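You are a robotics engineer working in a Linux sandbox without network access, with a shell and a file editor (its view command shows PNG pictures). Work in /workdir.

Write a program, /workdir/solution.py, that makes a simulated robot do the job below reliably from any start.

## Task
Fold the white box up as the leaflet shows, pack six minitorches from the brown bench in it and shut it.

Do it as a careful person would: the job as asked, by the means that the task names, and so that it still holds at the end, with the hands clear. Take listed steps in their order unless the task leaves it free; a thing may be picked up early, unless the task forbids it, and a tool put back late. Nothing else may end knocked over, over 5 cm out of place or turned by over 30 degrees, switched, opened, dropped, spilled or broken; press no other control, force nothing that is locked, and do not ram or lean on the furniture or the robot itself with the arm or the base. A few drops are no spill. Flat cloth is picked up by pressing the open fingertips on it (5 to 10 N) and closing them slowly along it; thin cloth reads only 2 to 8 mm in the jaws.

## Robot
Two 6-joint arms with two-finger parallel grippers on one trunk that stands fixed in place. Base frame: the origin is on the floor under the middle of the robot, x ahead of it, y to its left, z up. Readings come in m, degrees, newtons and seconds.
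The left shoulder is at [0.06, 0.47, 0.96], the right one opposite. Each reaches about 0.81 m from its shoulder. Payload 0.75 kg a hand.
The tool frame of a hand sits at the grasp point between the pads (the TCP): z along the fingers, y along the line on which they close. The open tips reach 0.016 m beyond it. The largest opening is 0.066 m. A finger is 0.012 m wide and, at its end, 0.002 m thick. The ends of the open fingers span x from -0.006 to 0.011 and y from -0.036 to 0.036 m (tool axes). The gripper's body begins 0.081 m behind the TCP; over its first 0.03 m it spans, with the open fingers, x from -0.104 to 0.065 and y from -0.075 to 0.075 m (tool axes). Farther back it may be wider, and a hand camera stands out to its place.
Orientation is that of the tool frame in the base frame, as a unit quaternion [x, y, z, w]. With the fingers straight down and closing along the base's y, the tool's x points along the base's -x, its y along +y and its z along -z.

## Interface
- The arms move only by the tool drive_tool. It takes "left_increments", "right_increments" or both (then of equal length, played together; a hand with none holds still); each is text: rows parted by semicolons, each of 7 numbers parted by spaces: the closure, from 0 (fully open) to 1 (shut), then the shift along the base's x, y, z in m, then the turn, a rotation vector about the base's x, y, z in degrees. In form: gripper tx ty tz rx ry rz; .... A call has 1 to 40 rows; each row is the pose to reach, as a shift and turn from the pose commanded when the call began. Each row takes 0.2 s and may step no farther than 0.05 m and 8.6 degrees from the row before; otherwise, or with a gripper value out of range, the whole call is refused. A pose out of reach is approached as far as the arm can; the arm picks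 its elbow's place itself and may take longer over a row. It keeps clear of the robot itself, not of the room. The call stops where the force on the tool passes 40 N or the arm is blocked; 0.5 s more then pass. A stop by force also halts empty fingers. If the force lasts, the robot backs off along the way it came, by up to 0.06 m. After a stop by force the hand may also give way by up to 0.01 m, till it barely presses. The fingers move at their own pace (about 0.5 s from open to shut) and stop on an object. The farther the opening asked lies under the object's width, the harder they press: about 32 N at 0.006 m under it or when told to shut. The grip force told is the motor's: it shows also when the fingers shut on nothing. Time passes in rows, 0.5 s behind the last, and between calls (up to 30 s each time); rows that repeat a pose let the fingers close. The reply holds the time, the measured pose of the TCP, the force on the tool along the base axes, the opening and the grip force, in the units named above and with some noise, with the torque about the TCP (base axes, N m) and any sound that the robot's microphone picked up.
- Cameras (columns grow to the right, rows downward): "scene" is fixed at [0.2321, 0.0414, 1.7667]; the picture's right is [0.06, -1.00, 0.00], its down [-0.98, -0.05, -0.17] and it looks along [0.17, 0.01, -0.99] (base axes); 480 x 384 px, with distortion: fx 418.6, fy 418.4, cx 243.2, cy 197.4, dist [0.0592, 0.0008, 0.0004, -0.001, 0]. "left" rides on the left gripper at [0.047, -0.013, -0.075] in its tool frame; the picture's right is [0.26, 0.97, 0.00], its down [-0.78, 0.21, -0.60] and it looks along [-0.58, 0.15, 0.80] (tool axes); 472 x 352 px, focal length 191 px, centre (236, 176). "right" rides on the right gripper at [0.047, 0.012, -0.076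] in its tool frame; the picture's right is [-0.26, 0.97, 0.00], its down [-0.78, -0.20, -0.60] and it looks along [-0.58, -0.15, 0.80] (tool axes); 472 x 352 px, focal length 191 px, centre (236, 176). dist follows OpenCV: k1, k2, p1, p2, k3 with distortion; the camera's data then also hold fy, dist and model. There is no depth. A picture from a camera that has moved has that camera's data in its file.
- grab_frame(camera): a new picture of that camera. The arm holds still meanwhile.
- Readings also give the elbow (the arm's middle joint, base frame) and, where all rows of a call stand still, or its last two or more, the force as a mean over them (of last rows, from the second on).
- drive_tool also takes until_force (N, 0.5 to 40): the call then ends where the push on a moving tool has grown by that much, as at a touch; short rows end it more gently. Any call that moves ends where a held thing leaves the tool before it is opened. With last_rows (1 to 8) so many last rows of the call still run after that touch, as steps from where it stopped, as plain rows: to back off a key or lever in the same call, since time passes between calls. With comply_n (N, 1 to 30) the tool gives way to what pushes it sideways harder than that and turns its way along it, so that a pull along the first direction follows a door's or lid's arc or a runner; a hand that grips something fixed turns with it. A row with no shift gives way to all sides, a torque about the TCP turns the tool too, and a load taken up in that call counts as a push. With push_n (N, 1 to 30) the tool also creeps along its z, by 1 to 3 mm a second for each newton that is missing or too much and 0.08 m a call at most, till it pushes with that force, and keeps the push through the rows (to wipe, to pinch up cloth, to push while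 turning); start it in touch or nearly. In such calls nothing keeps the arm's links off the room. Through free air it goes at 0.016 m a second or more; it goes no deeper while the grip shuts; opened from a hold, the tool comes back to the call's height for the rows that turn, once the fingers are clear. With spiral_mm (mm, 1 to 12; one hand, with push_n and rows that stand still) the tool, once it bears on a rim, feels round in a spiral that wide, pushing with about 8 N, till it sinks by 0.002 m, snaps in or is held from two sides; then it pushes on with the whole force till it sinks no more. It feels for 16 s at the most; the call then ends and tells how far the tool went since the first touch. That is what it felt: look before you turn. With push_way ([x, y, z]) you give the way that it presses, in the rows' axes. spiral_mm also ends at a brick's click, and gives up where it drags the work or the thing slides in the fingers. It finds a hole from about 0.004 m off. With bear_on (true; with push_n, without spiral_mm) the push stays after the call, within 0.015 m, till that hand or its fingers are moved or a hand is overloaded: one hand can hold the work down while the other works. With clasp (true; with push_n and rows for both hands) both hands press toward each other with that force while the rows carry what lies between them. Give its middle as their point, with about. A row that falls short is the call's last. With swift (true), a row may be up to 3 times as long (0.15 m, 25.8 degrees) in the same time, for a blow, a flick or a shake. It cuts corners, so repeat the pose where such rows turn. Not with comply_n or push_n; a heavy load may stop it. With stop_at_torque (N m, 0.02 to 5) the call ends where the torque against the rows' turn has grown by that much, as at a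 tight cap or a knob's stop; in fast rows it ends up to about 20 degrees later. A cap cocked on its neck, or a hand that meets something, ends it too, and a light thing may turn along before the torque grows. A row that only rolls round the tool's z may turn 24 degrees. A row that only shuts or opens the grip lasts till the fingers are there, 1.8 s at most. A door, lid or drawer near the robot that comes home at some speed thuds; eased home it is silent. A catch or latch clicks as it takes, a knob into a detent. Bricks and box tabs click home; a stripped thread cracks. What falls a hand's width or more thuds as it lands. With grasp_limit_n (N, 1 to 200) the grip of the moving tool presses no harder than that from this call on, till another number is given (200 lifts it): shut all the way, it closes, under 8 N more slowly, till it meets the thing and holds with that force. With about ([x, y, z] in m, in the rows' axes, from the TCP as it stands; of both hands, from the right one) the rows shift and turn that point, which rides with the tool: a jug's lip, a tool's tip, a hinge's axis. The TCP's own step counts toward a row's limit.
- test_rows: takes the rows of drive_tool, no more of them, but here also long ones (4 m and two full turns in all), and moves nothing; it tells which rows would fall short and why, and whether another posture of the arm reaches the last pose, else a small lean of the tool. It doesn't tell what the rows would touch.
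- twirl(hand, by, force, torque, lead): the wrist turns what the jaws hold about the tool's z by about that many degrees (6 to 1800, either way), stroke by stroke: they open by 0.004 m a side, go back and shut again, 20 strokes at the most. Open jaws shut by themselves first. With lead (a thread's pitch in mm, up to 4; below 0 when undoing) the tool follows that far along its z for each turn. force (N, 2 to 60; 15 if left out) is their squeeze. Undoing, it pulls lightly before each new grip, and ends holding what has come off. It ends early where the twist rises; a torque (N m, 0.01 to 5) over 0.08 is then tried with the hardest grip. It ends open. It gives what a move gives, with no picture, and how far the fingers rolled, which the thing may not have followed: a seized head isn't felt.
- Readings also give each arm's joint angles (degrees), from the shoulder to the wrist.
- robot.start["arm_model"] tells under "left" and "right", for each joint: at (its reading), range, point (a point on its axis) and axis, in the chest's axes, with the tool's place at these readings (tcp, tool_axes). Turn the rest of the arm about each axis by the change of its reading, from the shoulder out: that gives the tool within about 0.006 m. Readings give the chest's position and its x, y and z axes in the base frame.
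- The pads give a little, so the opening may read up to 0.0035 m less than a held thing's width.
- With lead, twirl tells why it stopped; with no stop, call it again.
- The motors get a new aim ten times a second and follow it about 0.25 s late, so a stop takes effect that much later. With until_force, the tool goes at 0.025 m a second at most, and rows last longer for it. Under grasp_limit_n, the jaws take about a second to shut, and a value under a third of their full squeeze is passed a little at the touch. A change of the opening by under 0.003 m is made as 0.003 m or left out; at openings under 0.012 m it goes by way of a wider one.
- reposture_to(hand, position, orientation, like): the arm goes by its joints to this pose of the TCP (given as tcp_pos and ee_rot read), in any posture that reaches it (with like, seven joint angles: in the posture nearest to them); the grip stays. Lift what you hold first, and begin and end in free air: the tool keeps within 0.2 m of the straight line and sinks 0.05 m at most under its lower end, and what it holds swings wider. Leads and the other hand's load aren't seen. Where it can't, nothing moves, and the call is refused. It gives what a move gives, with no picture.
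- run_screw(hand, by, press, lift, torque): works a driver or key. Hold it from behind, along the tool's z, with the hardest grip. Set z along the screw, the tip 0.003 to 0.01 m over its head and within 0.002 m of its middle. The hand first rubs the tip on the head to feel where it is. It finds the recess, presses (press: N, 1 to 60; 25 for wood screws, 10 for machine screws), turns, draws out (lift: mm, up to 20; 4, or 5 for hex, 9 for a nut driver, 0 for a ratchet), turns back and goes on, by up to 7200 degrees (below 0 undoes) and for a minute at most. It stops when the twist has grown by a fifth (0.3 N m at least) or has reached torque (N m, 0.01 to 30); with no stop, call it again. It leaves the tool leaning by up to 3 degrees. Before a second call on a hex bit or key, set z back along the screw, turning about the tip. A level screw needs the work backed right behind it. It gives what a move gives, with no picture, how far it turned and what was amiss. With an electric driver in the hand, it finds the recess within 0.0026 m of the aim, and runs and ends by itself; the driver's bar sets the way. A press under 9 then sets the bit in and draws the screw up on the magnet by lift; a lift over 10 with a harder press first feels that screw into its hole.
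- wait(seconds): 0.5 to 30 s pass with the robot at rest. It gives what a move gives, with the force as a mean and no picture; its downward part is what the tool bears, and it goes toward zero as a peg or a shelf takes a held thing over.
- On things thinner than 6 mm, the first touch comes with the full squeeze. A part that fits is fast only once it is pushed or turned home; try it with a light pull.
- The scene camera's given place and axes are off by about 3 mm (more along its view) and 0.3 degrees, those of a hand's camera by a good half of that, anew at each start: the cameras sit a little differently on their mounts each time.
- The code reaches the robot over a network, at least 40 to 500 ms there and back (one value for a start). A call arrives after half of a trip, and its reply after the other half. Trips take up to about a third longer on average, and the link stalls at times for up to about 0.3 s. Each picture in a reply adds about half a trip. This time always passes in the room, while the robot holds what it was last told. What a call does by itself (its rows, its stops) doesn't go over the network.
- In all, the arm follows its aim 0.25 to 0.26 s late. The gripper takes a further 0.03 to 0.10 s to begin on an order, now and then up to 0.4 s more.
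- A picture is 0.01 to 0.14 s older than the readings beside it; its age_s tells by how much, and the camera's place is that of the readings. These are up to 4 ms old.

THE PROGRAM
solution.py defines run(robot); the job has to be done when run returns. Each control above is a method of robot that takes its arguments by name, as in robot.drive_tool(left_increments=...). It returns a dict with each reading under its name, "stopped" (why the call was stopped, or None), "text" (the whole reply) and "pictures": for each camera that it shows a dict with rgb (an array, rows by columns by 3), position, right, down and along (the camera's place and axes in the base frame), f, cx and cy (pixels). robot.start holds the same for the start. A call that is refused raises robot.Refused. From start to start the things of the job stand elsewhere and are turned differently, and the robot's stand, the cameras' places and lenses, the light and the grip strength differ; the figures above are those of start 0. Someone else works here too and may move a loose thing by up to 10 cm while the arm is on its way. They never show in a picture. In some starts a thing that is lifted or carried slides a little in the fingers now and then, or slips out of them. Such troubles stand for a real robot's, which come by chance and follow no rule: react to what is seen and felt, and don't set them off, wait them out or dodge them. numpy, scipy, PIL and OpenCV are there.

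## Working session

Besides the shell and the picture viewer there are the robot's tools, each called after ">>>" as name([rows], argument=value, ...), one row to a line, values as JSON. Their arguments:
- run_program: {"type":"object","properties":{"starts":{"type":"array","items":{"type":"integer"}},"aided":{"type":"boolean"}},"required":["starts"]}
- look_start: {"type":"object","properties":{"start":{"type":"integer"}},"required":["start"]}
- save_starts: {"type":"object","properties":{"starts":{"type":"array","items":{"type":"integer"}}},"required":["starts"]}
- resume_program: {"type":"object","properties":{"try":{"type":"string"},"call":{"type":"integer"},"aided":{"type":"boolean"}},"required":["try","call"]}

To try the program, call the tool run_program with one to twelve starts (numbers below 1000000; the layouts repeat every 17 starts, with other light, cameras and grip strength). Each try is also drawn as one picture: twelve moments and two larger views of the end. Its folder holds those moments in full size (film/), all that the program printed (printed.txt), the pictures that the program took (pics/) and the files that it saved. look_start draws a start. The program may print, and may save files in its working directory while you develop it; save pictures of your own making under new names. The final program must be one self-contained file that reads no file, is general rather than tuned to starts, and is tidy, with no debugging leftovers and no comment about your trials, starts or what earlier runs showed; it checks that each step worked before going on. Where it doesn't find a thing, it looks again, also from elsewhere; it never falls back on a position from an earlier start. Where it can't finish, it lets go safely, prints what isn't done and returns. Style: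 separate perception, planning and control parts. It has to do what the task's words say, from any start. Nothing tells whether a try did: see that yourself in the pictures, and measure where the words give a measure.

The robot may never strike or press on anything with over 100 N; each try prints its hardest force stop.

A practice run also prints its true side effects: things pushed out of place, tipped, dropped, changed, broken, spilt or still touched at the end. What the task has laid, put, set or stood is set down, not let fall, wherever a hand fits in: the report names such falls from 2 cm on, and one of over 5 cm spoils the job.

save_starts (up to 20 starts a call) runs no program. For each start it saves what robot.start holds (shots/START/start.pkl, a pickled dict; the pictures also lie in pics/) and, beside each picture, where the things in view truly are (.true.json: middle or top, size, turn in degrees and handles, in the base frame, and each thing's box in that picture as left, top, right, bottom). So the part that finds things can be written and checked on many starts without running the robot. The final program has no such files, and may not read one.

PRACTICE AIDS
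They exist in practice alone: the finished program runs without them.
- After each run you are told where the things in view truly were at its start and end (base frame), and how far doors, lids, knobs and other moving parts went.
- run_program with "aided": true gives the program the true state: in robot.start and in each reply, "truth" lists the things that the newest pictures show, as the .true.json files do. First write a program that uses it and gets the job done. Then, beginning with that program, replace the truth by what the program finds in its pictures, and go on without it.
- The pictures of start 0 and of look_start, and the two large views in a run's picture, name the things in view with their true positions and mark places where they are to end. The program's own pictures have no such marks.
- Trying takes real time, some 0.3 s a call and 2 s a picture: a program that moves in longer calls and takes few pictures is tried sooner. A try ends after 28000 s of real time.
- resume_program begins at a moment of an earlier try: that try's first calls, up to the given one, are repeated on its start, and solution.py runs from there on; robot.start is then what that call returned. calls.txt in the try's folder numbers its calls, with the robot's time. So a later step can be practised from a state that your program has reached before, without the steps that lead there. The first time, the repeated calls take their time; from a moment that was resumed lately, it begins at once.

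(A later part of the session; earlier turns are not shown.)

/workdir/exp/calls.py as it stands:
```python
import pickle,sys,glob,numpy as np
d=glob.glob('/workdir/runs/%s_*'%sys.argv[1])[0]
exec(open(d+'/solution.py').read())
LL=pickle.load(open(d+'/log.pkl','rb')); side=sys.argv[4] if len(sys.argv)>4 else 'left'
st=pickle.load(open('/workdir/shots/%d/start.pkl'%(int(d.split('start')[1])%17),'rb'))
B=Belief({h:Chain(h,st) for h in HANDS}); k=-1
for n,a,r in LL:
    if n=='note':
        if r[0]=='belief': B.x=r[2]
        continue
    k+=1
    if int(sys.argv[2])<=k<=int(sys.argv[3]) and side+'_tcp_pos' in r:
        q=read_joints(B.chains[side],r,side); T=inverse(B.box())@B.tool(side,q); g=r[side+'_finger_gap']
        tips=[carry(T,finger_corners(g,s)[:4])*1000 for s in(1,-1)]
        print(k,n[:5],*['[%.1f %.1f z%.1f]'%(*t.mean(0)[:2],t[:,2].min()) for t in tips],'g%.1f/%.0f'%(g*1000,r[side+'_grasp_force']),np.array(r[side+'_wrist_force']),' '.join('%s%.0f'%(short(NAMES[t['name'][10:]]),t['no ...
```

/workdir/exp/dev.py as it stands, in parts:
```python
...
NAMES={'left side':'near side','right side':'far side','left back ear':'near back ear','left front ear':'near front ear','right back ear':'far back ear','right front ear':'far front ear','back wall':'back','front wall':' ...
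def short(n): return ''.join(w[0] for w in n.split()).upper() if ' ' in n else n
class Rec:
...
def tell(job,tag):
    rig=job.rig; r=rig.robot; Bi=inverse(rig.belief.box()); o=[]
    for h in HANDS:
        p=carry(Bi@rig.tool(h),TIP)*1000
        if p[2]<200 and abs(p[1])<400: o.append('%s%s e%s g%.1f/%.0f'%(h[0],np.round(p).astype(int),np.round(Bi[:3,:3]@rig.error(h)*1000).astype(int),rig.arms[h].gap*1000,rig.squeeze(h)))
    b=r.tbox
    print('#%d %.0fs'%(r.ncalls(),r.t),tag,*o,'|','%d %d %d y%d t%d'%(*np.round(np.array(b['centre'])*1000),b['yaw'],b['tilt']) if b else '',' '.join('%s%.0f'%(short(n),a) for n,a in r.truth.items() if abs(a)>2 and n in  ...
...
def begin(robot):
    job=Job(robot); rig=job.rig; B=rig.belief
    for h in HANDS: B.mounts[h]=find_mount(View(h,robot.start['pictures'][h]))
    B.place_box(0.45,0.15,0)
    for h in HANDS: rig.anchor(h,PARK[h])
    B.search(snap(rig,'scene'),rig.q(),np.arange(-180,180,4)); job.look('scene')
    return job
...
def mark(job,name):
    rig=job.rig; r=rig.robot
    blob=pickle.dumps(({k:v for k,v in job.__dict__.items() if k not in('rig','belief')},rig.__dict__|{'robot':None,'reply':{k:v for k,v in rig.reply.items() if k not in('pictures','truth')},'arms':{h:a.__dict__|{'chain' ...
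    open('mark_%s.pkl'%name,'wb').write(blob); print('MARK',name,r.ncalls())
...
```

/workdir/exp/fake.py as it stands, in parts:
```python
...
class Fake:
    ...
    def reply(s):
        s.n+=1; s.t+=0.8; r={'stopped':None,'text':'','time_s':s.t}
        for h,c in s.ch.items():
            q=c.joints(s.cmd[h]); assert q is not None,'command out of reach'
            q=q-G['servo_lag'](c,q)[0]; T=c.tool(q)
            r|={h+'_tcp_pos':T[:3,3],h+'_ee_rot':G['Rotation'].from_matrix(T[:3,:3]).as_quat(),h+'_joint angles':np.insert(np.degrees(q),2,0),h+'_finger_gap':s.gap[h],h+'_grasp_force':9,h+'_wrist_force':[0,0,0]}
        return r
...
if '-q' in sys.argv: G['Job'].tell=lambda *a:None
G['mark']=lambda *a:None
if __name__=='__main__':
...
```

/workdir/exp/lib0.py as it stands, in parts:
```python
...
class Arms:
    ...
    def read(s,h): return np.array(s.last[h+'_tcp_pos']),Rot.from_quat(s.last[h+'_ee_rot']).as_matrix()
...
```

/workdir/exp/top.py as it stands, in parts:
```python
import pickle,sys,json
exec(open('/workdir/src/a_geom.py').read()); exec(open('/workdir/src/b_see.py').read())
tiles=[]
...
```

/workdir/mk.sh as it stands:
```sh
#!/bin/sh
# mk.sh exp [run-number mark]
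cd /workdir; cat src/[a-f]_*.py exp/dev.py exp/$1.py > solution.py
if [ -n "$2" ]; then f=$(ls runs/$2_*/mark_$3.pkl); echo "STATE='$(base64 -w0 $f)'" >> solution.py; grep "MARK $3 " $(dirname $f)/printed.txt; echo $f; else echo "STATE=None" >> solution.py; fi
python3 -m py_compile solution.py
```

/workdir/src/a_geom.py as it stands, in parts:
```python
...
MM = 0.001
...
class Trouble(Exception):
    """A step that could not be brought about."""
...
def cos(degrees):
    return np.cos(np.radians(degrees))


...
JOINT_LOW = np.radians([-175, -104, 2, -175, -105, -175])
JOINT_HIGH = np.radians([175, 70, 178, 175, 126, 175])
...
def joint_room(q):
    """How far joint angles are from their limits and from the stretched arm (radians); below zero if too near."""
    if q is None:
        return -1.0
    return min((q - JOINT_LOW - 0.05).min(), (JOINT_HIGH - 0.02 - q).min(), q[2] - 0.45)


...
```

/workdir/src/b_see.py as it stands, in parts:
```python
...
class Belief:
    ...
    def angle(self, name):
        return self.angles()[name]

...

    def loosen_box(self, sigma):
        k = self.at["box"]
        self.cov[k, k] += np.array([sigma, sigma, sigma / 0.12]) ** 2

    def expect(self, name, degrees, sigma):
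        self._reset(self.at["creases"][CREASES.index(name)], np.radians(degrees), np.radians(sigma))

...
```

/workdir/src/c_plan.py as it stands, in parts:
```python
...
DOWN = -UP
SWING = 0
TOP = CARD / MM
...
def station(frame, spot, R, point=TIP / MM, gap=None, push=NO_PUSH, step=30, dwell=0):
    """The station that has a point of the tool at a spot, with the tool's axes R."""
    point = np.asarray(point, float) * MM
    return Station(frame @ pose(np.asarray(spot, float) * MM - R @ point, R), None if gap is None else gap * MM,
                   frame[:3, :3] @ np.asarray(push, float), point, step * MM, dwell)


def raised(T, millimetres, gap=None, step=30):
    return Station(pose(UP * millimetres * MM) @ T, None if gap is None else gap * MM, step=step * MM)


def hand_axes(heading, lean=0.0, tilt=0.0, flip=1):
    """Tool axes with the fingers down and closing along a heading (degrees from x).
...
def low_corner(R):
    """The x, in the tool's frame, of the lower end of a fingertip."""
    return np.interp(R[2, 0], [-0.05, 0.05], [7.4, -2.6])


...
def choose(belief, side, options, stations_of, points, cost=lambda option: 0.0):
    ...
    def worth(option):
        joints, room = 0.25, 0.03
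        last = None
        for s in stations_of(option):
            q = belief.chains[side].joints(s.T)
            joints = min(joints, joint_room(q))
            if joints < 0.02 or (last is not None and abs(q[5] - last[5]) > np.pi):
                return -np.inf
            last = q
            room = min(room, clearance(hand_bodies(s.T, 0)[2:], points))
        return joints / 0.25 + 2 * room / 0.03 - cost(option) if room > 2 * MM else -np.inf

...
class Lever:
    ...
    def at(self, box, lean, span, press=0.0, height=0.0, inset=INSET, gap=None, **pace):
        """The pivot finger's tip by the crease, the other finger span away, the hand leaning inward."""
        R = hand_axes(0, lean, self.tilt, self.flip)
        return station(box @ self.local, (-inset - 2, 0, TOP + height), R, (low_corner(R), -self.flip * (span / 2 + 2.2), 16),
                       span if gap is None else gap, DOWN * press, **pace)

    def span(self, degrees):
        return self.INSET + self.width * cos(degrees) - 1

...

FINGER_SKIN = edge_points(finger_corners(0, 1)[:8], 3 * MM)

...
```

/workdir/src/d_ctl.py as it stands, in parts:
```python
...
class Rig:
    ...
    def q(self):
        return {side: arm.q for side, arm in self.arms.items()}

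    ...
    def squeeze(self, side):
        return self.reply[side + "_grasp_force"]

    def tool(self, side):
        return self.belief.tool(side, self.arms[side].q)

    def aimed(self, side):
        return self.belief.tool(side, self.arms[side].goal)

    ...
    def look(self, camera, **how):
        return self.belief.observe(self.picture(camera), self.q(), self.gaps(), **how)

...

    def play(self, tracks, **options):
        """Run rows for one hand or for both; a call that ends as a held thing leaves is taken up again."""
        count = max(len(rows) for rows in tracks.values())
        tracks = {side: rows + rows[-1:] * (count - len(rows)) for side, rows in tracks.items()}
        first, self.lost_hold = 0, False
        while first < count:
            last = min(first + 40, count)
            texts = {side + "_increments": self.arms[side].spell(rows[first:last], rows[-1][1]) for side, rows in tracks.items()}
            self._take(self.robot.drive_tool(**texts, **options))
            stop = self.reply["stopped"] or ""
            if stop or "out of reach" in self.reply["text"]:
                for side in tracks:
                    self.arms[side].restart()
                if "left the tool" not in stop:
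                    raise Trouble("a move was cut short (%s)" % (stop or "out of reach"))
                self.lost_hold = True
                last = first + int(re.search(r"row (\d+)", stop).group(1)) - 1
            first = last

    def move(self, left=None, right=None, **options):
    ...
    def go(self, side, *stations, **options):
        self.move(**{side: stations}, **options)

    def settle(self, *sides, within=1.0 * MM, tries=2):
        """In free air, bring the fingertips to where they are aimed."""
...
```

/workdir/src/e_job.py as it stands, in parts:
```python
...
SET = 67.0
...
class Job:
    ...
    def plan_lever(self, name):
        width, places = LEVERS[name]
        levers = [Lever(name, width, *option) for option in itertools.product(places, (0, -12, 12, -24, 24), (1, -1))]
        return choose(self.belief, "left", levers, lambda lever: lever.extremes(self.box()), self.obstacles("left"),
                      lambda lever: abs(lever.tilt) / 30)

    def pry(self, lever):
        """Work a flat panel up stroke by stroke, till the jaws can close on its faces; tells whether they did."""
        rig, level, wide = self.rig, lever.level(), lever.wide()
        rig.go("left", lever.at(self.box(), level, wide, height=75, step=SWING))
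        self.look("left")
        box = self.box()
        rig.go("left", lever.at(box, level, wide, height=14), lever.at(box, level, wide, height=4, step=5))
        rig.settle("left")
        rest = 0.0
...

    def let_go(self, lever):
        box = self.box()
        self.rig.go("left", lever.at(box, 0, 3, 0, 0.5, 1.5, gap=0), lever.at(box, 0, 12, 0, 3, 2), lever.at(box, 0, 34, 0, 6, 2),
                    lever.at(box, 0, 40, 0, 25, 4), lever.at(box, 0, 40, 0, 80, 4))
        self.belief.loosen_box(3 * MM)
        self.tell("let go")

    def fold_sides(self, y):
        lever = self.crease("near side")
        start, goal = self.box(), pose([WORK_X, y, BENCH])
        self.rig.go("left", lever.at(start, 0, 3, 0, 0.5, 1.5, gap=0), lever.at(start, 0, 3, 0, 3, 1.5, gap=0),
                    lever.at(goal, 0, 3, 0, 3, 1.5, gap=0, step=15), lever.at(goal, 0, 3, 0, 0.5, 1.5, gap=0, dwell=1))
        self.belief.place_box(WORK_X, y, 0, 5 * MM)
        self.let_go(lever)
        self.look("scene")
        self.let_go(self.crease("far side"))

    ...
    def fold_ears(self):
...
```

```bash
cd /workdir && python3 - <<'E'
s=open('src/c_plan.py').read()
a=s.index("    def span(self"); b=s.index("FINGER_SKIN =")
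s=s[:a]+'''    def at_edge(self, box, beyond, height, press=0.0, **pace):
        """The outer finger's tip beyond the flat panel's edge, the pivot finger a little over the card."""
        R, span = hand_axes(0, -7, self.tilt, self.flip), self.span(0)
        return station(box @ self.local, (self.width + beyond, 0, height), R, (low_corner(R), self.flip * (span / 2 + 0.2), 16),
                       span, DOWN * press, **pace)

    def span(self, degrees):
        return self.INSET + self.width * cos(degrees)

    def level(self):
        """The lean at which the outer finger touches the bench while the pivot finger stands on the card."""
        return -np.degrees(np.arcsin(TOP / self.span(0)))

    def extremes(self, box):
        return [self.at_edge(box, 5, 75), self.at_edge(box, 5, 0), self.at(box, self.STROKE, self.span(0)),
                self.at(box, 0, 3), self.at(box, 33, 3)]


'''+s[b:]
open('src/c_plan.py','w').write(s)

s=open('src/b_see.py').read()
s=s.replace('''    def loosen_box(''','''    def shift_box(self, shift):
        self.x[self.at["box"][:2]] += shift[:2]

    def loosen_box(''')
open('src/b_see.py','w').write(s)

s=open('src/e_job.py').read()
a=s.index("    def pry("); b=s.index("    def let_go(")
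s=s[:a]+'''    def pry(self, name, lever, tried):
        """Work a panel up stroke by stroke, till the jaws can close on its faces; tells whether they did."""
        rig, belief, wide = self.rig, self.belief, lever.span(0) + 6
        rig.go("left", raised(lever.at_edge(self.box(), 5, 75).T, 0, 66, SWING))
        if tried:
            belief.expect(name, 15, 25)
        self.look("left", guesses=[{name: a} for a in ((0, 20, 40, 60) if tried else (0,))])
        rest, box = max(belief.angle(name), 0), self.box()
        rig.go("left", lever.at_edge(box, 5, 14), lever.at_edge(box, 5, 4, step=5))
        rig.settle("left")
        if rest < 8:
            rig.go("left", lever.at_edge(box, 5, 0, 3, step=3), lever.at_edge(box, -3.5, 0, 3, step=3))
            belief.shift_box(-3.5 * MM * (box @ lever.local)[:3, 0])
            box = self.box()
        for _ in range(4):
            span, lean = lever.span(rest), lever.level() if rest < 8 else 1
            rig.go("left", lever.at(box, lean, lever.span(0), 21, step=3), lever.at(box, lean, span - 2, 21, gap=span - 13, dwell=3),
                   grasp_limit_n=11)
            self.tell("pinched")
            if rig.squeeze("left") < 5.5:
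                break
            for k, degrees in enumerate((lean + 2, 14, 28, lever.STROKE)):
                if rig.squeeze("left") > 4 and not rig.lost_hold:
                    rig.go("left", lever.at(box, degrees, span - 3 - k, 19, gap=span - 16.5 - 3.5 * k, dwell=(1, 0, 0, 5)[k]))
            self.tell("stroke")
            held = rig.squeeze("left") > 4 and not rig.lost_hold
            lean = lever.STROKE if held else 10
            rig.go("left", lever.at(box, lean, span - 6, height=3, gap=rig.arms["left"].asked_gap / MM),
                   lever.at(box, lean, wide, height=5), lever.at(box, 1, wide, height=3))
            self.tell("upright")
            if not held:
                return False
            rest = 0.52 * (rest + lever.STROKE)
        if rest < 15:
            return False
        rig.go("left", lever.at(box, 0, span - 13, 12), lever.at(box, 0, 8, 10, inset=2),
               lever.at(box, 0, 3, 6, inset=1.5, gap=0, dwell=3), grasp_limit_n=200)
        self.tell("closed")
        return 1.2 * MM < rig.arms["left"].gap < 7 * MM

    def crease(self, name):
        """Fold a flat panel up and past upright, so that it stays up; ends holding it."""
        rig = self.rig
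        for tried in range(6):
            lever = self.plan_lever(name)
            if self.pry(name, lever, tried):
                break
            rig.go("left", raised(rig.aimed("left"), 4), raised(rig.aimed("left"), 70, 66))
            self.belief.loosen_box(6 * MM)
        else:
            raise Trouble("the %s does not come up" % name)
        rig.go("left", lever.at(self.box(), 34, 3, 4, 0.5, 2, gap=0, dwell=20))
        self.tell("overbent")
        self.belief.expect(name, SET, 4)
        return lever

'''+s[b:]
open('src/e_job.py','w').write(s)
E
cat > exp/e9.py <<'E'
def main(robot):
    job=begin(robot)
    job.fold_sides(0.22); mark(job,'sides')
    job.fold_ears(); mark(job,'ears')
    job.look('scene')
E
./mk.sh e9; python3 exp/fake.py -q 0 | tail -3
```

```text
TROUBLE the near side does not come up ['main', 'fold_sides', 'crease']
start 0 calls 183 sim 365 s cpu 2.0
```

>>> run_program(starts=[0], aided=true)

```text
start 0: the program ran to its end; ended at 167 s after 88 calls; force stops 0; side effects: sample box is still touched; sample box left side is still touched; picture: runs/024_start0/film.png
truly, at the start (base frame, m): white box middle [0.453, 0.084, 0.741], turned 4.0 degrees; minitorch middle [0.413, -0.22, 0.749], turned 10.0 degrees; white box inside top [0.453, 0.086, 0.743], turned 4.0 degrees; minitorch middle [0.619, -0.194, 0.749], turned 16.0 degrees; minitorch middle [0.356, -0.164, 0.749], turned -7.0 degrees; minitorch middle [0.314, -0.24, 0.749], turned 4.0 degrees; minitorch middle [0.605, -0.136, 0.749], turned -3.0 degrees; minitorch middle [0.457, -0.165, 0.749], turned -4.0 degrees; white box left side middle [0.328, 0.075, 0.741], turned to 0.0 degrees (shut 90.0, open 0.0); white box left back ear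 middle [0.32, 0.184, 0.741], turned to 0.0 degrees (shut 90.0, open 0.0); white box left front ear middle [0.336, -0.038, 0.741], turned to -0.0 degrees (shut 90.0, open 0.0); white box back wall middle [0.445, 0.194, 0.741], turned to -0.0 degrees (shut 90.0, open 0.0); white box front wall middle [0.462, -0.026, 0.741], turned to -0.0 degrees (shut 90.0, open 0.0); white box left lid wing middle [0.321, 0.294, 0.741], turned to 0.0 degrees (shut 90.0, open 0.0); white box wall top middle [0.464, -0.054, 0.741], turned to -0.0 degrees (shut 90.0, open 0.0); white box inner wall middle [0.466, -0.081, 0.741], turned to -0.0 degrees (shut 90.0, open 0.0)
truly, at the end (base frame, m): white box middle [0.507, 0.064, 0.741], turned 2.0 degrees; minitorch middle [0.413, -0.22, 0.749], turned 10.0 degrees; white box inside top [0.507, 0.065, 0.743], turned 2.0 degrees; minitorch middle [0.619, -0.194, 0.749], turned 16.0 degrees; minitorch middle [0.356, -0.164, 0.749], turned -7.0 degrees; minitorch middle [0.314, -0.24, 0.749], turned 4.0 degrees; minitorch middle [0.605, -0.139, 0.749], turned 1.0 degrees; minitorch middle [0.457, -0.165, 0.749], turned -4.0 degrees; white box left back ear middle [0.388, 0.17, 0.761], turned to 1.0 degrees (shut 90.0, open 0.0); white box left side middle [0.391, 0.06, 0.761], turned to 53.5 degrees (shut 90.0, open 0.0); white box back wall middle [0.503, 0.174, 0.742], turned to 0.3 degrees (shut 90.0, open 0.0); white box left lid wing middle [0.384, 0.279, 0.742], turned to 1.3 degrees (shut 90.0, open 0.0); white box left front ear middle [0.395, -0.053, 0.761], turned to 0.4 degrees (shut 90.0, open 0.0); white box lid middle [0.5, 0.28, 0.742], turned to -0.2 degrees (shut 90.0, open 0.0); white box front wall middle [0.51, -0.047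, 0.742], turned to 0.2 degrees (shut 90.0, open 0.0); white box wall top middle [0.511, -0.075, 0.742], turned to -0.0 degrees (shut 90.0, open 0.0)
truly, parts that move: white box left side turns from 90 (shut) to 0 (open) degrees: 0 at the start, 0 to 61.8 on the way, 53.5 at the end; white box left back ear turns from 90 (shut) to 0 (open) degrees: 0 at the start, 0 to 1.3 on the way, 1 at the end; white box left front ear turns from 90 (shut) to 0 (open) degrees: -0 at the start, -0 to 0.5 on the way, 0.4 at the end; white box back wall turns from 90 (shut) to 0 (open) degrees: -0 at the start, -0 to 2.5 on the way, 0.3 at the end; white box front wall turns from 90 (shut) to 0 (open) degrees: -0 at the start, -0 to 0.3 on the way, 0.2 at the end; white box left lid wing turns from 90 (shut) to 0 (open) degrees: 0 at the start, 0 to 1.4 on the way, 1.3 at the end; white box wall top turns from 90 (shut) to 0 (open) degrees: -0 at the start, -0 to -0 on the way, -0 at the end; white box inner wall turns from 90 (shut) to 0 (open) degrees: -0 at the start, -0 to -0 on the way, -0 at the end
   3] e[-1  3  0] g48.7/9 | 458 83 741 y4 t0 NS20
#21 42s stroke l[-115   56   18] e[-4  1 -1] g42.3/9 | 458 83 741 y4 t0 NS62
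#22 45s upright l[-124   55    8] e[0 0 2] g62.2/0 | 465 81 742 y4 t0 NS30
#23 47s pinched l[-118   57    3] e[-1  2  0] g42.6/10 | 464 81 742 y4 t0 NS16
#27 53s stroke l[-110   55   19] e[-1  0  1] g42.6/10 | 465 81 741 y4 t0 NS57
#28 56s upright l[-125   55    7] e[0 0 1] g61.6/0 | 469 81 741 y4 t0 NS31
#29 59s pinched l[-115   56    2] e[ 1  1 -1] g34.7/0 | 468 80 756 y4 t8 NS8 back2
#30 61s closed l[-105   54    5] e[-3 -1  2] g0.0/23 | 473 82 742 y6 t0 NS6
  see left 0.91 [468.5  81.9] 5.3 NS18(2)
#36 70s pinched l[-124   57    3] e[-4  2 -1] g46.8/10 | 468 82 741 y5 t0 NS18
#40 77s stroke l[-117   55   18] e[-6  0 -2] g43.1/10 | 468 81 741 y5 t0 NS60
#41 80s upright l[-126   54    7] e[-1 -1  1] g62.2/0 | 477 80 741 y5 t0 NS29
#42 83s pinched l[-120   56    3] e[-2  1 -1] g43.1/9 | 476 81 746 y5 t3 NS10
#46 88s stroke l[-111   55   19] e[-2  0  0] g42.8/9 | 476 80 741 y5 t0 NS48
#47 92s upright l[-125   54    7] e[ 0 -1  1] g62.7/0 | 479 80 741 y5 t0 NS28
#48 94s pinched l[-116   56    2] e[ 0  1 -1] g36.1/0 | 478 80 756 y5 t9 NS9 back2
#49 97s closed l[-104   54    5] e[-2 -1  2] g0.0/25 | 485 82 741 y7 t0 NS8
  see left 0.91 [481.3  82.4] 6.5 NS19(2)
#56 107s pinched l[-124   59    2] e[-4  4 -1] g45.9/9 | 481 82 741 y7 t0 NS19
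#60 114s stroke l[-116   57   17] e[-5  2 -3] g42.8/9 | 482 80 741 y7 t0 NS61
#61 117s upright l[-126   54    7] e[-1 -1  1] g61.9/0 | 488 78 741 y7 t0 NS30
#62 120s pinched l[-120   57    3] e[-2  2 -1] g42.3/10 | 488 78 741 y7 t0 NS19
#66 125s stroke l[-112   56   17] e[-3  1 -1] g42.3/9 | 488 78 741 y7 t0 NS59
#67 129s upright l[-124   54    7] e[ 0 -1  1] g61.9/0 | 489 77 741 y7 t0 NS31
#68 131s pinched l[-119   57    3] e[-3  2 -1] g42.6/9 | 489 77 742 y7 t0 NS17
#72 137s stroke l[-110   56   18] e[-2  1  0] g42.6/9 | 490 76 741 y7 t0 NS58
#73 140s upright l[-124   53    8] e[ 1 -2  1] g62.2/0 | 494 75 741 y6 t0 NS31
#74 142s pinched l[-117   56    2] e[-2  1 -1] g42.3/9 | 492 75 742 y6 t0 NS6
#78 148s stroke l[-109   55   19] e[-2  0  2] g42.0/9 | 493 74 741 y6 t0 NS46
#79 152s upright l[-125   54    7] e[-1 -1  1] g61.9/0 | 495 74 741 y6 t0 NS25
#80 154s closed l[-113   47   13] e[-12  -8  11] g18.8/32 | 502 65 741 y5 t0 NS28
  see left 0.92 [507.3  64.9] 1.8 NS25(2)
#85 163s pinched l[-123   58    2] e[-4  3 -1] g43.4/9 | 506 64 741 y2 t0 NS26
TROUBLE the left hand cannot reach [0.4 0.1 0.8]
```

```bash
cd /workdir && python3 - <<'E'
s=open('src/e_job.py').read()
a=s.index("    def pry("); b=s.index("    def let_go(")
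s=s[:a]+'''    def stroke(self, lever, rest):
        """Pinch a panel's edge and lean with it; gives False, with the pinch kept, where the edge slides up by itself."""
        rig, flat, span = self.rig, rest < 8, lever.span(rest)
        rig.go("left", lever.at_edge(self.box(), rest, 5, 14), lever.at_edge(self.box(), rest, 5, 4, step=5))
        rig.settle("left")
        if flat:
            rig.go("left", lever.at_edge(self.box(), rest, 5, 0, 3, step=3), lever.at_edge(self.box(), rest, -3.5, 0, 3, step=3))
            self.belief.shift_box(-3.5 * MM * (self.box() @ lever.local)[:3, 0])
        box, lean, grip = self.box(), lever.level() if flat else 1, 11 if flat else 8
        rig.go("left", lever.at(box, lean, span + 5 * (not flat), 21, step=3), lever.at(box, lean, span - 2, 21, gap=span - 13, dwell=3),
               grasp_limit_n=grip)
        self.tell("pinched")
        if rest > 22 and rig.squeeze("left") < 5:
            return False
        for k, degrees in enumerate((lean + 2, 14, 28, lever.STROKE)):
            if rig.squeeze("left") > 3 and not rig.lost_hold:
                rig.go("left", lever.at(box, degrees, span - 3 - k, 19, gap=span - 16.5 - 3.5 * k, dwell=(1, 0, 0, 8)[k]))
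        self.tell("stroke")
        gap = rig.arms["left"].gap / MM + 4
        rig.go("left", lever.at(box, 24, gap, 8), lever.at(box, 24, gap, height=5), lever.at(box, 20, 66, height=8),
               lever.at(box, 0, 66, height=45))
        self.belief.loosen_box(4 * MM)
        return True

    def crease(self, name):
        """Fold a flat panel up and past upright, so that it stays up; ends holding it."""
        rig, belief = self.rig, self.belief
        for tried in range(9):
            lever = self.plan_lever(name)
            rig.go("left", raised(lever.at_edge(self.box(), 0, 5, 75).T, 0, 66, SWING))
            if tried:
                belief.expect(name, 20, 25)
            self.look("left", guesses=[{name: a} for a in ((0, 20, 40, 60) if tried else (0,))])
            rest = max(belief.angle(name), 0)
            if self.stroke(lever, rest):
                continue
            box = self.box()
            rig.go("left", lever.at(box, 0, lever.span(rest) - 13, 14), lever.at(box, 0, 8, 12, inset=2),
                   lever.at(box, 0, 3, 6, inset=1.5, gap=0, dwell=3), grasp_limit_n=200)
            self.tell("closed")
            if 1.2 * MM < rig.arms["left"].gap < 7 * MM:
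                rig.go("left", lever.at(box, 34, 3, 4, 0.5, 2, gap=0, dwell=20))
                self.tell("overbent")
                belief.expect(name, SET, 4)
                return lever
            self.let_go(lever)
        raise Trouble("the %s does not come up" % name)

'''+s[b:]
open('src/e_job.py','w').write(s)
s=open('src/c_plan.py').read()
s=s.replace('''    def at_edge(self, box, beyond, height, press=0.0, **pace):
        """The outer finger's tip beyond the flat panel's edge, the pivot finger a little over the card."""
        R, span = hand_axes(0, -7, self.tilt, self.flip), self.span(0)
        return station(box @ self.local, (self.width + beyond, 0, height), R, (low_corner(R), self.flip * (span / 2 + 0.2), 16),
                       span, DOWN * press, **pace)''','''    def at_edge(self, box, degrees, beyond, height, press=0.0, **pace):
        """The outer finger's tip beyond the edge of the panel as it stands, the pivot finger a little over the card."""
        R, gap = hand_axes(0, -7, self.tilt, self.flip), self.span(degrees) + 5 * (degrees >= 8)
        return station(box @ self.local, (self.width * cos(degrees) + beyond, 0, height), R,
                       (low_corner(R), self.flip * (gap / 2 + 0.2), 16), gap, DOWN * press, **pace)''')
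s=s.replace("[self.at_edge(box, 5, 75), self.at_edge(box, 5, 0),","[self.at_edge(box, 0, 5, 75), self.at_edge(box, 0, 5, 0),")
open('src/c_plan.py','w').write(s)
s=open('src/a_geom.py').read()
s=s.replace("    return min((q - JOINT_LOW - 0.05).min(), (JOINT_HIGH - 0.02 - q).min(), q[2] - 0.45)","    return min((q - JOINT_LOW - 0.05).min(), (JOINT_HIGH - 0.02 - q).min(), (q[2] - 0.35) / 3)")
open('src/a_geom.py','w').write(s)
s=open('src/c_plan.py').read()
s=s.replace("if joints < 0.02 or","if joints < 0.04 or")
open('src/c_plan.py','w').write(s)
E
./mk.sh e9; python3 exp/fake.py -q 0 | tail -3
```

```text
TROUBLE the near side does not come up ['main', 'fold_sides', 'crease']
start 0 calls 93 sim 171 s cpu 1.7
```

>>> run_program(starts=[0,4], aided=true)

```text
start 0: the program ran to its end; ended at 230 s after 107 calls; force stops 0; side effects: sample box inner is still touched; picture: runs/025_start0/film.png
truly, at the start (base frame, m): white box middle [0.453, 0.084, 0.741], turned 4.0 degrees; minitorch middle [0.413, -0.22, 0.749], turned 10.0 degrees; white box inside top [0.453, 0.086, 0.743], turned 4.0 degrees; minitorch middle [0.619, -0.194, 0.749], turned 16.0 degrees; minitorch middle [0.356, -0.164, 0.749], turned -7.0 degrees; minitorch middle [0.314, -0.24, 0.749], turned 4.0 degrees; minitorch middle [0.605, -0.136, 0.749], turned -3.0 degrees; minitorch middle [0.457, -0.165, 0.749], turned -4.0 degrees; white box left side middle [0.328, 0.075, 0.741], turned to 0.0 degrees (shut 90.0, open 0.0); white box left back ear middle [0.32, 0.184, 0.741], turned to 0.0 degrees (shut 90.0, open 0.0); white box left front ear middle [0.336, -0.038, 0.741], turned to -0.0 degrees (shut 90.0, open 0.0); white box back wall middle [0.445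, 0.194, 0.741], turned to -0.0 degrees (shut 90.0, open 0.0); white box front wall middle [0.462, -0.026, 0.741], turned to -0.0 degrees (shut 90.0, open 0.0); white box left lid wing middle [0.321, 0.294, 0.741], turned to 0.0 degrees (shut 90.0, open 0.0); white box wall top middle [0.464, -0.054, 0.741], turned to -0.0 degrees (shut 90.0, open 0.0); white box inner wall middle [0.466, -0.081, 0.741], turned to -0.0 degrees (shut 90.0, open 0.0)
truly, at the end (base frame, m): white box middle [0.31, 0.225, 0.742], turned -2.0 degrees; minitorch middle [0.413, -0.22, 0.749], turned 10.0 degrees; white box inside top [0.31, 0.226, 0.743], turned -2.0 degrees; minitorch middle [0.619, -0.194, 0.749], turned 16.0 degrees; minitorch middle [0.356, -0.164, 0.749], turned -7.0 degrees; minitorch middle [0.314, -0.24, 0.749], turned 4.0 degrees; minitorch middle [0.605, -0.136, 0.749], turned -3.0 degrees; minitorch middle [0.457, -0.165, 0.749], turned -4.0 degrees; white box inner wall middle [0.304, 0.06, 0.741], turned to 0.2 degrees (shut 90.0, open 0.0); white box wall top middle [0.305, 0.087, 0.741], turned to -0.2 degrees (shut 90.0, open 0.0); white box front wall middle [0.306, 0.114, 0.741], turned to -0.0 degrees (shut 90.0, open 0.0); white box left front ear middle [0.194, 0.116, 0.763], turned to -0.0 degrees (shut 90.0, open 0.0); white box right front ear middle [0.407, 0.111, 0.768], turned to 21.1 degrees (shut 90.0, open 0.0); white box left side middle [0.198, 0.229, 0.763], turned to 64.3 degrees (shut 90.0, open 0.0); white box right side middle [0.421, 0.221, 0.764], turned to 67.0 degrees (shut 90.0, open 0.0); white box left back ear middle [0.202, 0.339, 0.763], turned to 0.1 degrees (shut 90.0, open 0.0)
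truly, parts that move: white box left side turns from 90 (shut) to 0 (open) degrees: 0 at the start, 0 to 115.5 on the way, 64.3 at the end; white box left back ear turns from 90 (shut) to 0 (open) degrees: 0 at the start, 0 to 0.1 on the way, 0.1 at the end; white box left front ear turns from 90 (shut) to 0 (open) degrees: -0 at the start, -0 to -0 on the way, -0 at the end; white box back wall turns from 90 (shut) to 0 (open) degrees: -0 at the start, -0 to 0.2 on the way, 0 at the end; white box front wall turns from 90 (shut) to 0 (open) degrees: -0 at the start, -0 to 0.8 on the way, -0 at the end; white box left lid wing turns from 90 (shut) to 0 (open) degrees: 0 at the start, 0 to 0 on the way, 0 at the end; white box wall top turns from 90 (shut) to 0 (open) degrees: -0 at the start, -0.2 to -0 on the way, -0.2 at the end; white box inner wall turns from 90 (shut) to 0 (open) degrees: -0 at the start, -0 to 0.2 on the way, 0.2 at the end
e 0.80 [368.3 218. ] -1.2 NS67(4)
  see left 0.92 [368.9 217.8] -1.2 NS67(4)
#41 91s pinched l[123   3   1] e[ 3  3 -1] g53.5/9 | 367 217 741 y-1 t0 
#44 95s stroke l[113   4  10] e[-3  4 -5] g33.6/0 | 363 217 741 y0 t0 FS4
  see left 0.91 [358.6 218.5] -1.1 NS67(4) FS3(2)
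#52 113s pinched l[123   2   1] e[2 2 0] g52.4/9 | 356 218 741 y-1 t0 FS5
   #56 SAYS ['stopped in row 5 (left hand): the held thing left the tool; the commanded pose is now the measured one']
#57 122s stroke l[106   4  12] e[-6  4 -9] g27.4/0 | 348 217 741 y1 t0 NS65 FS12
  see left 0.88 [344.7 220.9] -0.4 NS67(4) FS12(2)
#64 133s pinched l[120   1   3] e[0 1 0] g56.3/7 | 345 219 741 y0 t0 FS14
#68 140s stroke l[111   3  18] e[-1  3 -2] g44.5/5 | 337 220 741 y0 t0 FS48
  see left 0.90 [335.7 222.6] -0.4 NS67(4) FS24(2)
#75 151s pinched l[119   2   3] e[1 2 0] g51.0/8 | 336 221 741 y0 t0 FS23
#79 158s stroke l[111   2  18] e[ 0  2 -2] g41.7/6 | 329 221 741 y1 t0 NS65 FS63
  see left 0.88 [324.9 222.8] -0.2 NS67(4) FS34(1)
#84 168s pinched l[116   2   3] e[-1  2  0] g48.2/6 | 325 221 741 y0 t0 FS35
   #88 SAYS ['stopped in row 11 (left hand): the held thing left the tool; the commanded pose is now the measured one']
#89 177s stroke l[102   1  10] e[-7  1 -8] g19.3/0 | 320 222 741 y0 t0 NS65 FS103
  see left 0.86 [313.3 224.8] -1.1 NS67(4) FS58(1)
#97 189s pinched l[105   3   3] e[-5  3  0] g23.8/4 | 313 223 741 y-1 t0 NS65 FS69
#98 191s closed l[101   2   2] e[-1  2  0] g2.0/32 | 312 223 741 y-1 t0 NS64 FS89
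#99 197s overbent l[100   1   4] e[-1  1 -1] g2.2/32 | 313 221 741 y0 t0 NS64 FS118
#100 200s let go l[117   1  82] e[-1  1  0] g39.8/0 | 311 224 742 y-2 t0 FS68
MARK sides 100
#101 207s held l[118   0  85] e[0 0 2] g39.8/0 r[  -9 -165    7] e[1 0 2] g0.0/25 | 311 225 742 y-2 t0 FS68
  see scene 0.33 [313.3 224.8] -1.1 NS67(4) FS67(4)
#103 215s bent far back ear l[86 79 45] e[1 4 1] g0.0/23 r[ -10 -165    7] e[0 0 2] g0.0/25 | 310 225 742 y-2 t0 FS80
#104 217s free l[ 94 115  85] e[-1  1  0] g0.0/23 r[ -10 -165    7] e[0 0 2] g0.0/25 | 310 225 742 y-2 t0 FS68
#105 225s bent far front ear l[ 83 -76  44] e[-1  1  0] g0.0/23 r[ -10 -165    7] e[0 0 2] g0.0/25 | 310 225 742 y-2 t0 NS64 FS68 FFE24
#106 227s free l[  98 -118   82] e[ 1  2 -1] g0.0/23 r[ -10 -165    7] e[0 0 2] g0.0/25 | 310 225 742 y-2 t0 NS64 FS67 FFE21
   #107 SAYS ["left hand out of reach, approached as far as the arm can: row 9 (row 9: the arm would meet the robot's body; s"]
TROUBLE a move was cut short (out of reach)

start 4: the program ran to its end; ended at 201 s after 103 calls; force stops 1, the hardest at 40 N; side effects: sample box is still touched; sample box right side is still touched; picture: runs/025_start4/film.png
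truly, at the start (base frame, m): white box middle [0.458, 0.152, 0.741], turned 6.0 degrees; minitorch middle [0.648, -0.129, 0.749], turned 22.0 degrees; white box inside top [0.458, 0.154, 0.743], turned 6.0 degrees; minitorch middle [0.314, -0.108, 0.749], turned 1.0 degrees; minitorch middle [0.398, -0.164, 0.749], turned -12.0 degrees; minitorch middle [0.405, -0.231, 0.749], turned -4.0 degrees; minitorch middle [0.409, -0.098, 0.749], turned -7.0 degrees; minitorch middle [0.497, -0.165, 0.749], turned -7.0 degrees; white box left side middle [0.333, 0.14, 0.741], turned to 0.0 degrees (shut 90.0, open 0.0); white box inner wall middle [0.475, -0.012, 0.741], turned to -0.0 degrees (shut 90.0, open 0.0); white box left front ear middle [0.344, 0.028, 0.741], turned to -0.0 degrees (shut 90.0, open 0.0); white box wall top middle [0.472, 0.015, 0.741], turned to -0.0 degrees (shut 90.0, open 0.0); white box left back ear middle [0.322, 0.249, 0.741], turned to 0.0 degrees (shut 90.0, open 0.0); white box front wall middle [0.469, 0.042, 0.741], turned to -0.0 degrees (shut 90.0, open 0.0); white box back wall middle [0.447, 0.263, 0.741], turned to -0.0 degrees (shut 90.0, open 0.0); white box left lid wing middle [0.321, 0.359, 0.741], turned to 0.0 degrees (shut 90.0, open 0.0)
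truly, at the end (base frame, m): white box middle [0.311, 0.22, 0.741], turned -1.0 degrees; minitorch middle [0.648, -0.129, 0.749], turned 22.0 degrees; white box inside top [0.311, 0.222, 0.743], turned -1.0 degrees; minitorch middle [0.314, -0.108, 0.749], turned 1.0 degrees; minitorch middle [0.398, -0.164, 0.749], turned -12.0 degrees; minitorch middle [0.405, -0.231, 0.749], turned -4.0 degrees; minitorch middle [0.409, -0.098, 0.749], turned -7.0 degrees; minitorch middle [0.497, -0.165, 0.749], turned -7.0 degrees; white box right side middle [0.421, 0.219, 0.764], turned to 68.1 degrees (shut 90.0, open 0.0); white box right front ear middle [0.42, 0.107, 0.764], turned to 0.4 degrees (shut 90.0, open 0.0); white box back wall middle [0.312, 0.331, 0.742], turned to 0.3 degrees (shut 90.0, open 0.0); white box front wall middle [0.31, 0.109, 0.742], turned to 0.2 degrees (shut 90.0, open 0.0); white box wall top middle [0.31, 0.082, 0.742], turned to -0.0 degrees (shut 90.0, open 0.0); white box inner wall middle [0.309, 0.055, 0.742], turned to -0.0 degrees (shut 90.0, open 0.0); white box left side middle [0.199, 0.221, 0.763], turned to 65.3 degrees (shut 90.0, open 0.0); white box right lid wing middle [0.429, 0.439, 0.742], turned to 0.3 degrees (shut 90.0, open 0.0)
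truly, parts that move: white box left side turns from 90 (shut) to 0 (open) degrees: 0 at the start, 0 to 116.8 on the way, 65.3 at the end; white box inner wall turns from 90 (shut) to 0 (open) degrees: -0 at the start, -0 to -0 on the way, -0 at the end; white box left front ear turns from 90 (shut) to 0 (open) degrees: -0 at the start, -0 to -0 on the way, -0 at the end; white box wall top turns from 90 (shut) to 0 (open) degrees: -0 at the start, -0 to -0 on the way, -0 at the end; white box left back ear turns from 90 (shut) to 0 (open) degrees: 0 at the start, 0 to 0.1 on the way, 0.1 at the end; white box front wall turns from 90 (shut) to 0 (open) degrees: -0 at the start, -0 to 0.4 on the way, 0.2 at the end; white box back wall turns from 90 (shut) to 0 (open) degrees: -0 at the start, -0 to 0.3 on the way, 0.3 at the end; white box left lid wing turns from 90 (shut) to 0 (open) degrees: 0 at the start, 0 to 0 on the way, 0 at the end
  see scene 0.95 [460.6 156.6] 5.9 
  see left 0.92 [460.4 158. ] 5.9 
#10 22s pinched l[-127    1    2] e[-6  1  1] g50.0/10 | 458 152 741 y6 t0 
#14 30s stroke l[-121    0   20] e[-9  0 -1] g45.4/9 | 458 152 741 y6 t0 NS46
  see left 0.91 [470.7 157.6] 7.0 NS23(2)
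#21 41s pinched l[-121    2    3] e[-2  2  0] g47.9/8 | 468 152 741 y7 t0 NS22
#25 48s stroke l[-113    1   19] e[-3  1  0] g43.9/8 | 468 152 741 y7 t0 NS68
  see left 0.74 [475.9 156.1] 7.1 NS31(1)
#30 63s pinched l[-120   32    3] e[-2  2  0] g45.7/7 | 473 150 741 y7 t0 NS30
#34 70s stroke l[-111   32   18] e[-2  2 -1] g39.6/7 | 473 150 741 y7 t0 NS78
  see left 0.74 [484.5 153.4] 6.4 NS44(1)
#40 81s pinched l[-113   33    3] e[1 3 0] g31.7/2 | 482 147 741 y6 t0 NS53
#41 83s closed l[-102   31    4] e[0 1 1] g3.2/7 | 483 146 742 y6 t0 NS83
#42 89s overbent l[-100   29    4] e[ 0 -1 -1] g2.5/20 | 484 145 741 y6 t0 NS117
#44 96s let go l[-117   32   83] e[1 2 0] g40.3/0 | 367 213 741 y0 t0 NS66
  see scene 0.87 [368.3 218.7] 0.1 NS67(4)
  see left 0.92 [367.9 218.4] 0.1 NS67(4)
#52 112s pinched l[123   2   1] e[2 2 0] g55.4/10 | 364 214 741 y0 t0 
#54 116s stroke l[114   4   7] e[-5  4 -3] g35.6/0 | 360 214 741 y0 t0 FS3
  see left 0.89 [361.8 219.1] 0.6 NS67(4) FS4(2)
#62 128s pinched l[125   3   1] e[4 3 0] g52.9/10 | 359 214 741 y0 t0 FS4
#66 136s stroke l[114   4  20] e[ 2  4 -1] g44.6/10 | 350 214 741 y2 t0 NS66 FS46
  see left 0.78 [347.6 220.8] 0.6 NS67(4) FS21(2)
#73 147s pinched l[120   3   3] e[1 3 0] g52.2/7 | 347 216 741 y0 t0 FS22
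#77 154s stroke l[113   3  19] e[ 2  3 -1] g41.8/7 | 340 217 741 y1 t0 NS66 FS62
  see left 0.81 [338.3 222.5] 0.6 NS67(4) FS28(2)
#84 166s pinched l[119   2   3] e[1 2 0] g49.7/8 | 337 217 741 y1 t0 FS27
#88 173s stroke l[113   3  18] e[ 3  3 -1] g39.2/7 | 331 218 741 y1 t0 NS66 FS69
  see left 0.72 [324.4 224.3] -0.0 NS67(4) FS33(1)
#93 182s pinched l[117   2   3] e[0 2 0] g49.0/7 | 323 219 741 y0 t0 FS33
#97 190s stroke l[110   3  16] e[ 2  3 -2] g34.2/7 | 318 220 741 y0 t0 NS65 FS80
  see left 0.76 [313. 226.] -0.4 NS67(4) FS45(1)
#102 200s pinched l[109   2   2] e[-5  2 -1] g32.8/4 | 312 220 741 y-1 t0 FS58
   #103 SAYS ['stopped in row 2 (left hand): the force on the tool passed its limit at 40 N (the readings are from after the ']
TROUBLE a move was cut short (stopped in row 2 (left hand): the force on the tool passed its limit at 40 N (the readings are from after the stop); the commanded pose is now the measured one)
```

```bash
cd /workdir && sed -i "s#d=glob.glob('/workdir/runs/%s_\*'%sys.argv\[1\])\[0\]#d=glob.glob('/workdir/runs/%s*'%sys.argv[1])[0]#" exp/calls.py; python3 exp/calls.py 025_start0 38 56;python3 exp/calls.py 025_start4 8 15; python3 exp/calls.py 025_start4 50 66 | grep -v "z[2-9][0-9]\.[0-9]\] g"
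```

```text
39 drive [155.1 -0.8 z2.8] [97.1 -0.7 z10.2] g56.0/0 [-0.1  0.5  3.4] 
40 drive [148.0 1.1 z-2.0] [90.0 0.6 z5.2] g56.0/1 [14.  -5.9 -3.7] 
41 drive [147.6 1.4 z-1.1] [91.7 1.3 z1.2] g53.5/9 [ 7.1 -2.9 13.5] FS1
42 drive [147.5 1.6 z0.7] [91.6 1.4 z1.3] g53.5/9 [10.1 -4.3 10.7] FS3
43 drive [143.3 2.8 z14.1] [91.5 2.3 z1.3] g51.0/7 [11.8 -5.6  8.6] FS19
44 drive [125.4 3.2 z17.3] [93.3 2.9 z1.0] g33.6/0 [ 5.3 -4.2  8.7] FS4
45 drive [156.9 -0.6 z47.9] [88.4 -0.6 z47.8] g66.1/0 [-9.7  5.3  2.3] FS4
46 drive [155.6 -2.5 z73.8] [87.7 -2.3 z82.4] g66.1/0 [-13.1   6.5   0.9] FS4
48 drive [148.3 1.3 z3.1] [90.1 1.5 z10.3] g56.3/0 [-1.9  2.1  3.3] FS4
49 drive [148.0 1.1 z2.1] [89.8 1.2 z9.7] g56.3/0 [-9.9  6.   1.7] FS4
50 drive [149.8 0.6 z2.6] [91.5 1.2 z9.5] g56.3/0 [12.1 -4.7 -5.6] FS4
51 drive [141.1 1.8 z-1.3] [82.9 1.7 z6.0] g56.3/0 [13.3 -6.1 -4.7] FS4
52 drive [139.9 2.2 z-0.3] [85.1 2.1 z1.8] g52.4/9 [ 6.8 -2.5 12.2] FS5
53 drive [140.0 2.1 z1.5] [85.2 2.0 z1.8] g52.4/9 [ 8.5 -3.5 11.2] FS7
54 drive [135.0 3.4 z14.6] [85.4 3.0 z2.2] g48.7/6 [ 9.1 -3.8  9. ] FS22
55 drive [126.8 4.8 z23.8] [84.9 3.6 z2.0] g44.8/9 [ 8.2 -5.2  6.8] FS32
56 drive [109.0 3.3 z21.9] [85.2 3.3 z1.3] g29.1/0 [0.2 0.  2.7] FS12 NS65
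8 drive [-158.2 -0.7 z4.4] [-100.3 5.9 z10.1] g56.2/0 [ 0.7 -1.4  3.2] 
9 drive [-158.6 0.1 z1.2] [-99.8 5.9 z6.7] g56.9/2 [-10.8   9.1  10.4] 
10 drive [-152.8 -0.4 z2.0] [-100.7 5.0 z2.7] g50.0/10 [-10.7   7.1  31.3] NS1
11 drive [-153.3 -0.7 z3.9] [-101.2 4.6 z2.9] g50.0/10 [-11.2   8.3  27.5] NS2
12 drive [-150.6 -3.1 z18.6] [-101.1 1.7 z4.3] g49.3/10 [-13.4   9.9  27.8] NS18
13 drive [-144.6 -4.1 z31.2] [-100.6 0.0 z5.6] g48.6/10 [-13.8   9.1  27.4] NS33
14 drive [-136.1 -4.6 z40.5] [-102.1 -1.5 z7.0] g45.4/9 [-17.4  10.   28.1] NS46
15 drive [-160.8 -4.1 z50.7] [-93.0 3.1 z48.6] g65.9/0 [ 7.4 -7.1 -3.9] NS22
50 drive [152.1 -0.3 z2.2] [94.0 -0.0 z9.8] g56.2/0 [-11.7   5.6   2.5] 
51 drive [147.5 1.8 z-0.3] [89.4 1.6 z7.0] g56.2/0 [13.1 -5.6 -1.8] 
52 drive [147.0 1.8 z0.1] [89.2 1.7 z2.5] g55.4/10 [ 5.8 -1.6 12.4] FS1
53 drive [147.2 1.6 z2.2] [89.4 1.6 z2.7] g55.4/10 [10.2 -4.8 12.1] FS3
54 drive [127.4 3.3 z10.8] [90.4 3.2 z2.1] g35.6/0 [ 1.2 -0.5 12.2] FS3
58 drive [151.9 0.9 z4.8] [93.7 0.7 z11.9] g56.2/0 [ 0.3 -1.   2.8] FS3
59 drive [150.6 1.8 z2.2] [92.6 1.6 z9.9] g56.2/0 [-11.9   4.7   2.1] FS3
60 drive [154.2 1.0 z2.9] [96.0 0.7 z9.9] g56.2/0 [ 3.9 -3.6 -5.4] FS3
61 drive [147.0 4.2 z-0.6] [88.8 3.5 z6.2] g56.2/0 [13.1 -5.8 -3.9] FS4
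62 drive [146.2 4.4 z0.2] [91.0 3.9 z2.2] g52.9/10 [ 9.8 -3.1 11.8] FS4
63 drive [146.0 4.1 z2.6] [91.0 3.6 z2.4] g52.6/10 [12.1 -4.2  8.9] FS7
64 drive [138.2 6.4 z14.2] [90.5 5.7 z2.3] g46.8/6 [ 8.1 -1.7  9.7] FS20
65 drive [131.7 7.2 z24.6] [90.1 6.1 z2.8] g44.6/9 [ 9.8 -5.7  7.1] FS33
66 drive [125.4 6.3 z34.5] [90.2 4.9 z3.3] g44.6/10 [ 4.2 -1.3 20.7] FS46 NS66
```

```bash
cd /workdir && python3 - <<'E'
s=open('src/e_job.py').read()
a=s.index("        box, lean, grip = self.box()"); b=s.index("    def crease(")
s=s[:a]+'''        box, lean = self.box(), lever.level() if flat else 1
        rig.go("left", lever.at(box, lean, span + 5 * (not flat), 20, step=3), lever.at(box, lean, span - 2, 20, gap=span - 11, dwell=3),
               grasp_limit_n=9)
        self.tell("pinched")
        if rest > 22 and rig.squeeze("left") < 5:
            return False
        press = 20 + np.clip(0.8 * (22 - rig.force("left")[2]), -3, 10)
        gap = rig.arms["left"].gap / MM
        leans = np.r_[lean, lean + 1.5, np.linspace(lean + 4, lever.STROKE, 9)]
        way = [lever.at(box, degrees, gap - 0.3 * k, press, inset=lever.INSET - (span - 2 - gap).clip(0, 5), gap=max(span - 14.3 - 3.3 * k, 5))
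               for k, degrees in enumerate(leans)]
        way[-1].dwell = 20
        rig.go("left", *way, unbroken=True)
        self.tell("stroke")
        gap = max(rig.arms["left"].gap / MM + 4, 30)
        rig.go("left", lever.at(box, 24, gap, 8), lever.at(box, 24, gap, height=5), lever.at(box, 20, 66, height=8),
               lever.at(box, 0, 66, height=45))
        self.belief.loosen_box(4 * MM)
        return True

'''+s[b:]
s=s.replace("lever.at(box, 0, 3, 6, inset=1.5, gap=0, dwell=3), grasp_limit_n=200)","lever.at(box, 0, 3, 5, inset=1.5, gap=0, dwell=3), grasp_limit_n=20)")
s=s.replace("lever.at(box, 0, lever.span(rest) - 13, 14), lever.at(box, 0, 8, 12, inset=2)","lever.at(box, 0, lever.span(rest) - 13, 12), lever.at(box, 0, 8, 9, inset=2)")
s=s.replace('''        self.look("scene")
        self.let_go(self.crease("far side"))''','''        self.look("scene")''')
open('src/e_job.py','w').write(s)
s=open('src/d_ctl.py').read()
s=s.replace('''    def tool(self, side):''','''    def force(self, side):
        return np.array(self.reply[side + "_wrist_force"])

    def tool(self, side):''')
s=s.replace("def play(self, tracks, **options):","def play(self, tracks, unbroken=False, **options):")
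s=s.replace("""                self.lost_hold = True
""","""                self.lost_hold = True
                if unbroken:
                    return
""")
s=s.replace("a call that ends as a held thing leaves is taken up again.","a call that ends as a held thing leaves is taken up again, unless unbroken.")
open('src/d_ctl.py','w').write(s)
s=open('exp/dev.py').read()
s=s.replace("def short(n)","""import builtins
def print(*a,**k):
    with open('trace.txt','a') as f: builtins.print(*a,file=f)
    if a and str(a[0]).startswith(('MARK','TROUBLE','!')): builtins.print(*a)
def short(n)""")
s=s.replace("g%.1f/%.0f'%(h[0]","g%.1f/%.0f F%.0f'%(h[0]").replace("rig.arms[h].gap*1000,rig.squeeze(h)))","rig.arms[h].gap*1000,rig.squeeze(h),rig.force(h)[2]))")
open('exp/dev.py','w').write(s)
s=open('exp/fake.py').read()
s=s.replace("G['mark']=lambda *a:None","G['mark']=lambda *a:None; G['print']=print")
open('exp/fake.py','w').write(s)
E
cat > out.sh <<'E'
#!/bin/sh
# out.sh [run prefix]: traces of the newest run (or of that one)
n=${1:-$(ls -d /workdir/runs/*/ | tail -1 | xargs basename | cut -c1-3)}
for d in /workdir/runs/$n*/; do echo "== $(basename $d)"; cat $d/trace.txt; done
E
cat > exp/e9.py <<'E'
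def main(robot):
    job=begin(robot)
    job.fold_sides(0.22); mark(job,'carried')
    job.let_go(job.crease('far side')); mark(job,'sides')
E
./mk.sh e9; python3 exp/fake.py -q 0 | tail -3
```

```text
TROUBLE the near side does not come up ['main', 'fold_sides', 'crease']
start 0 calls 66 sim 176 s cpu 1.8
```

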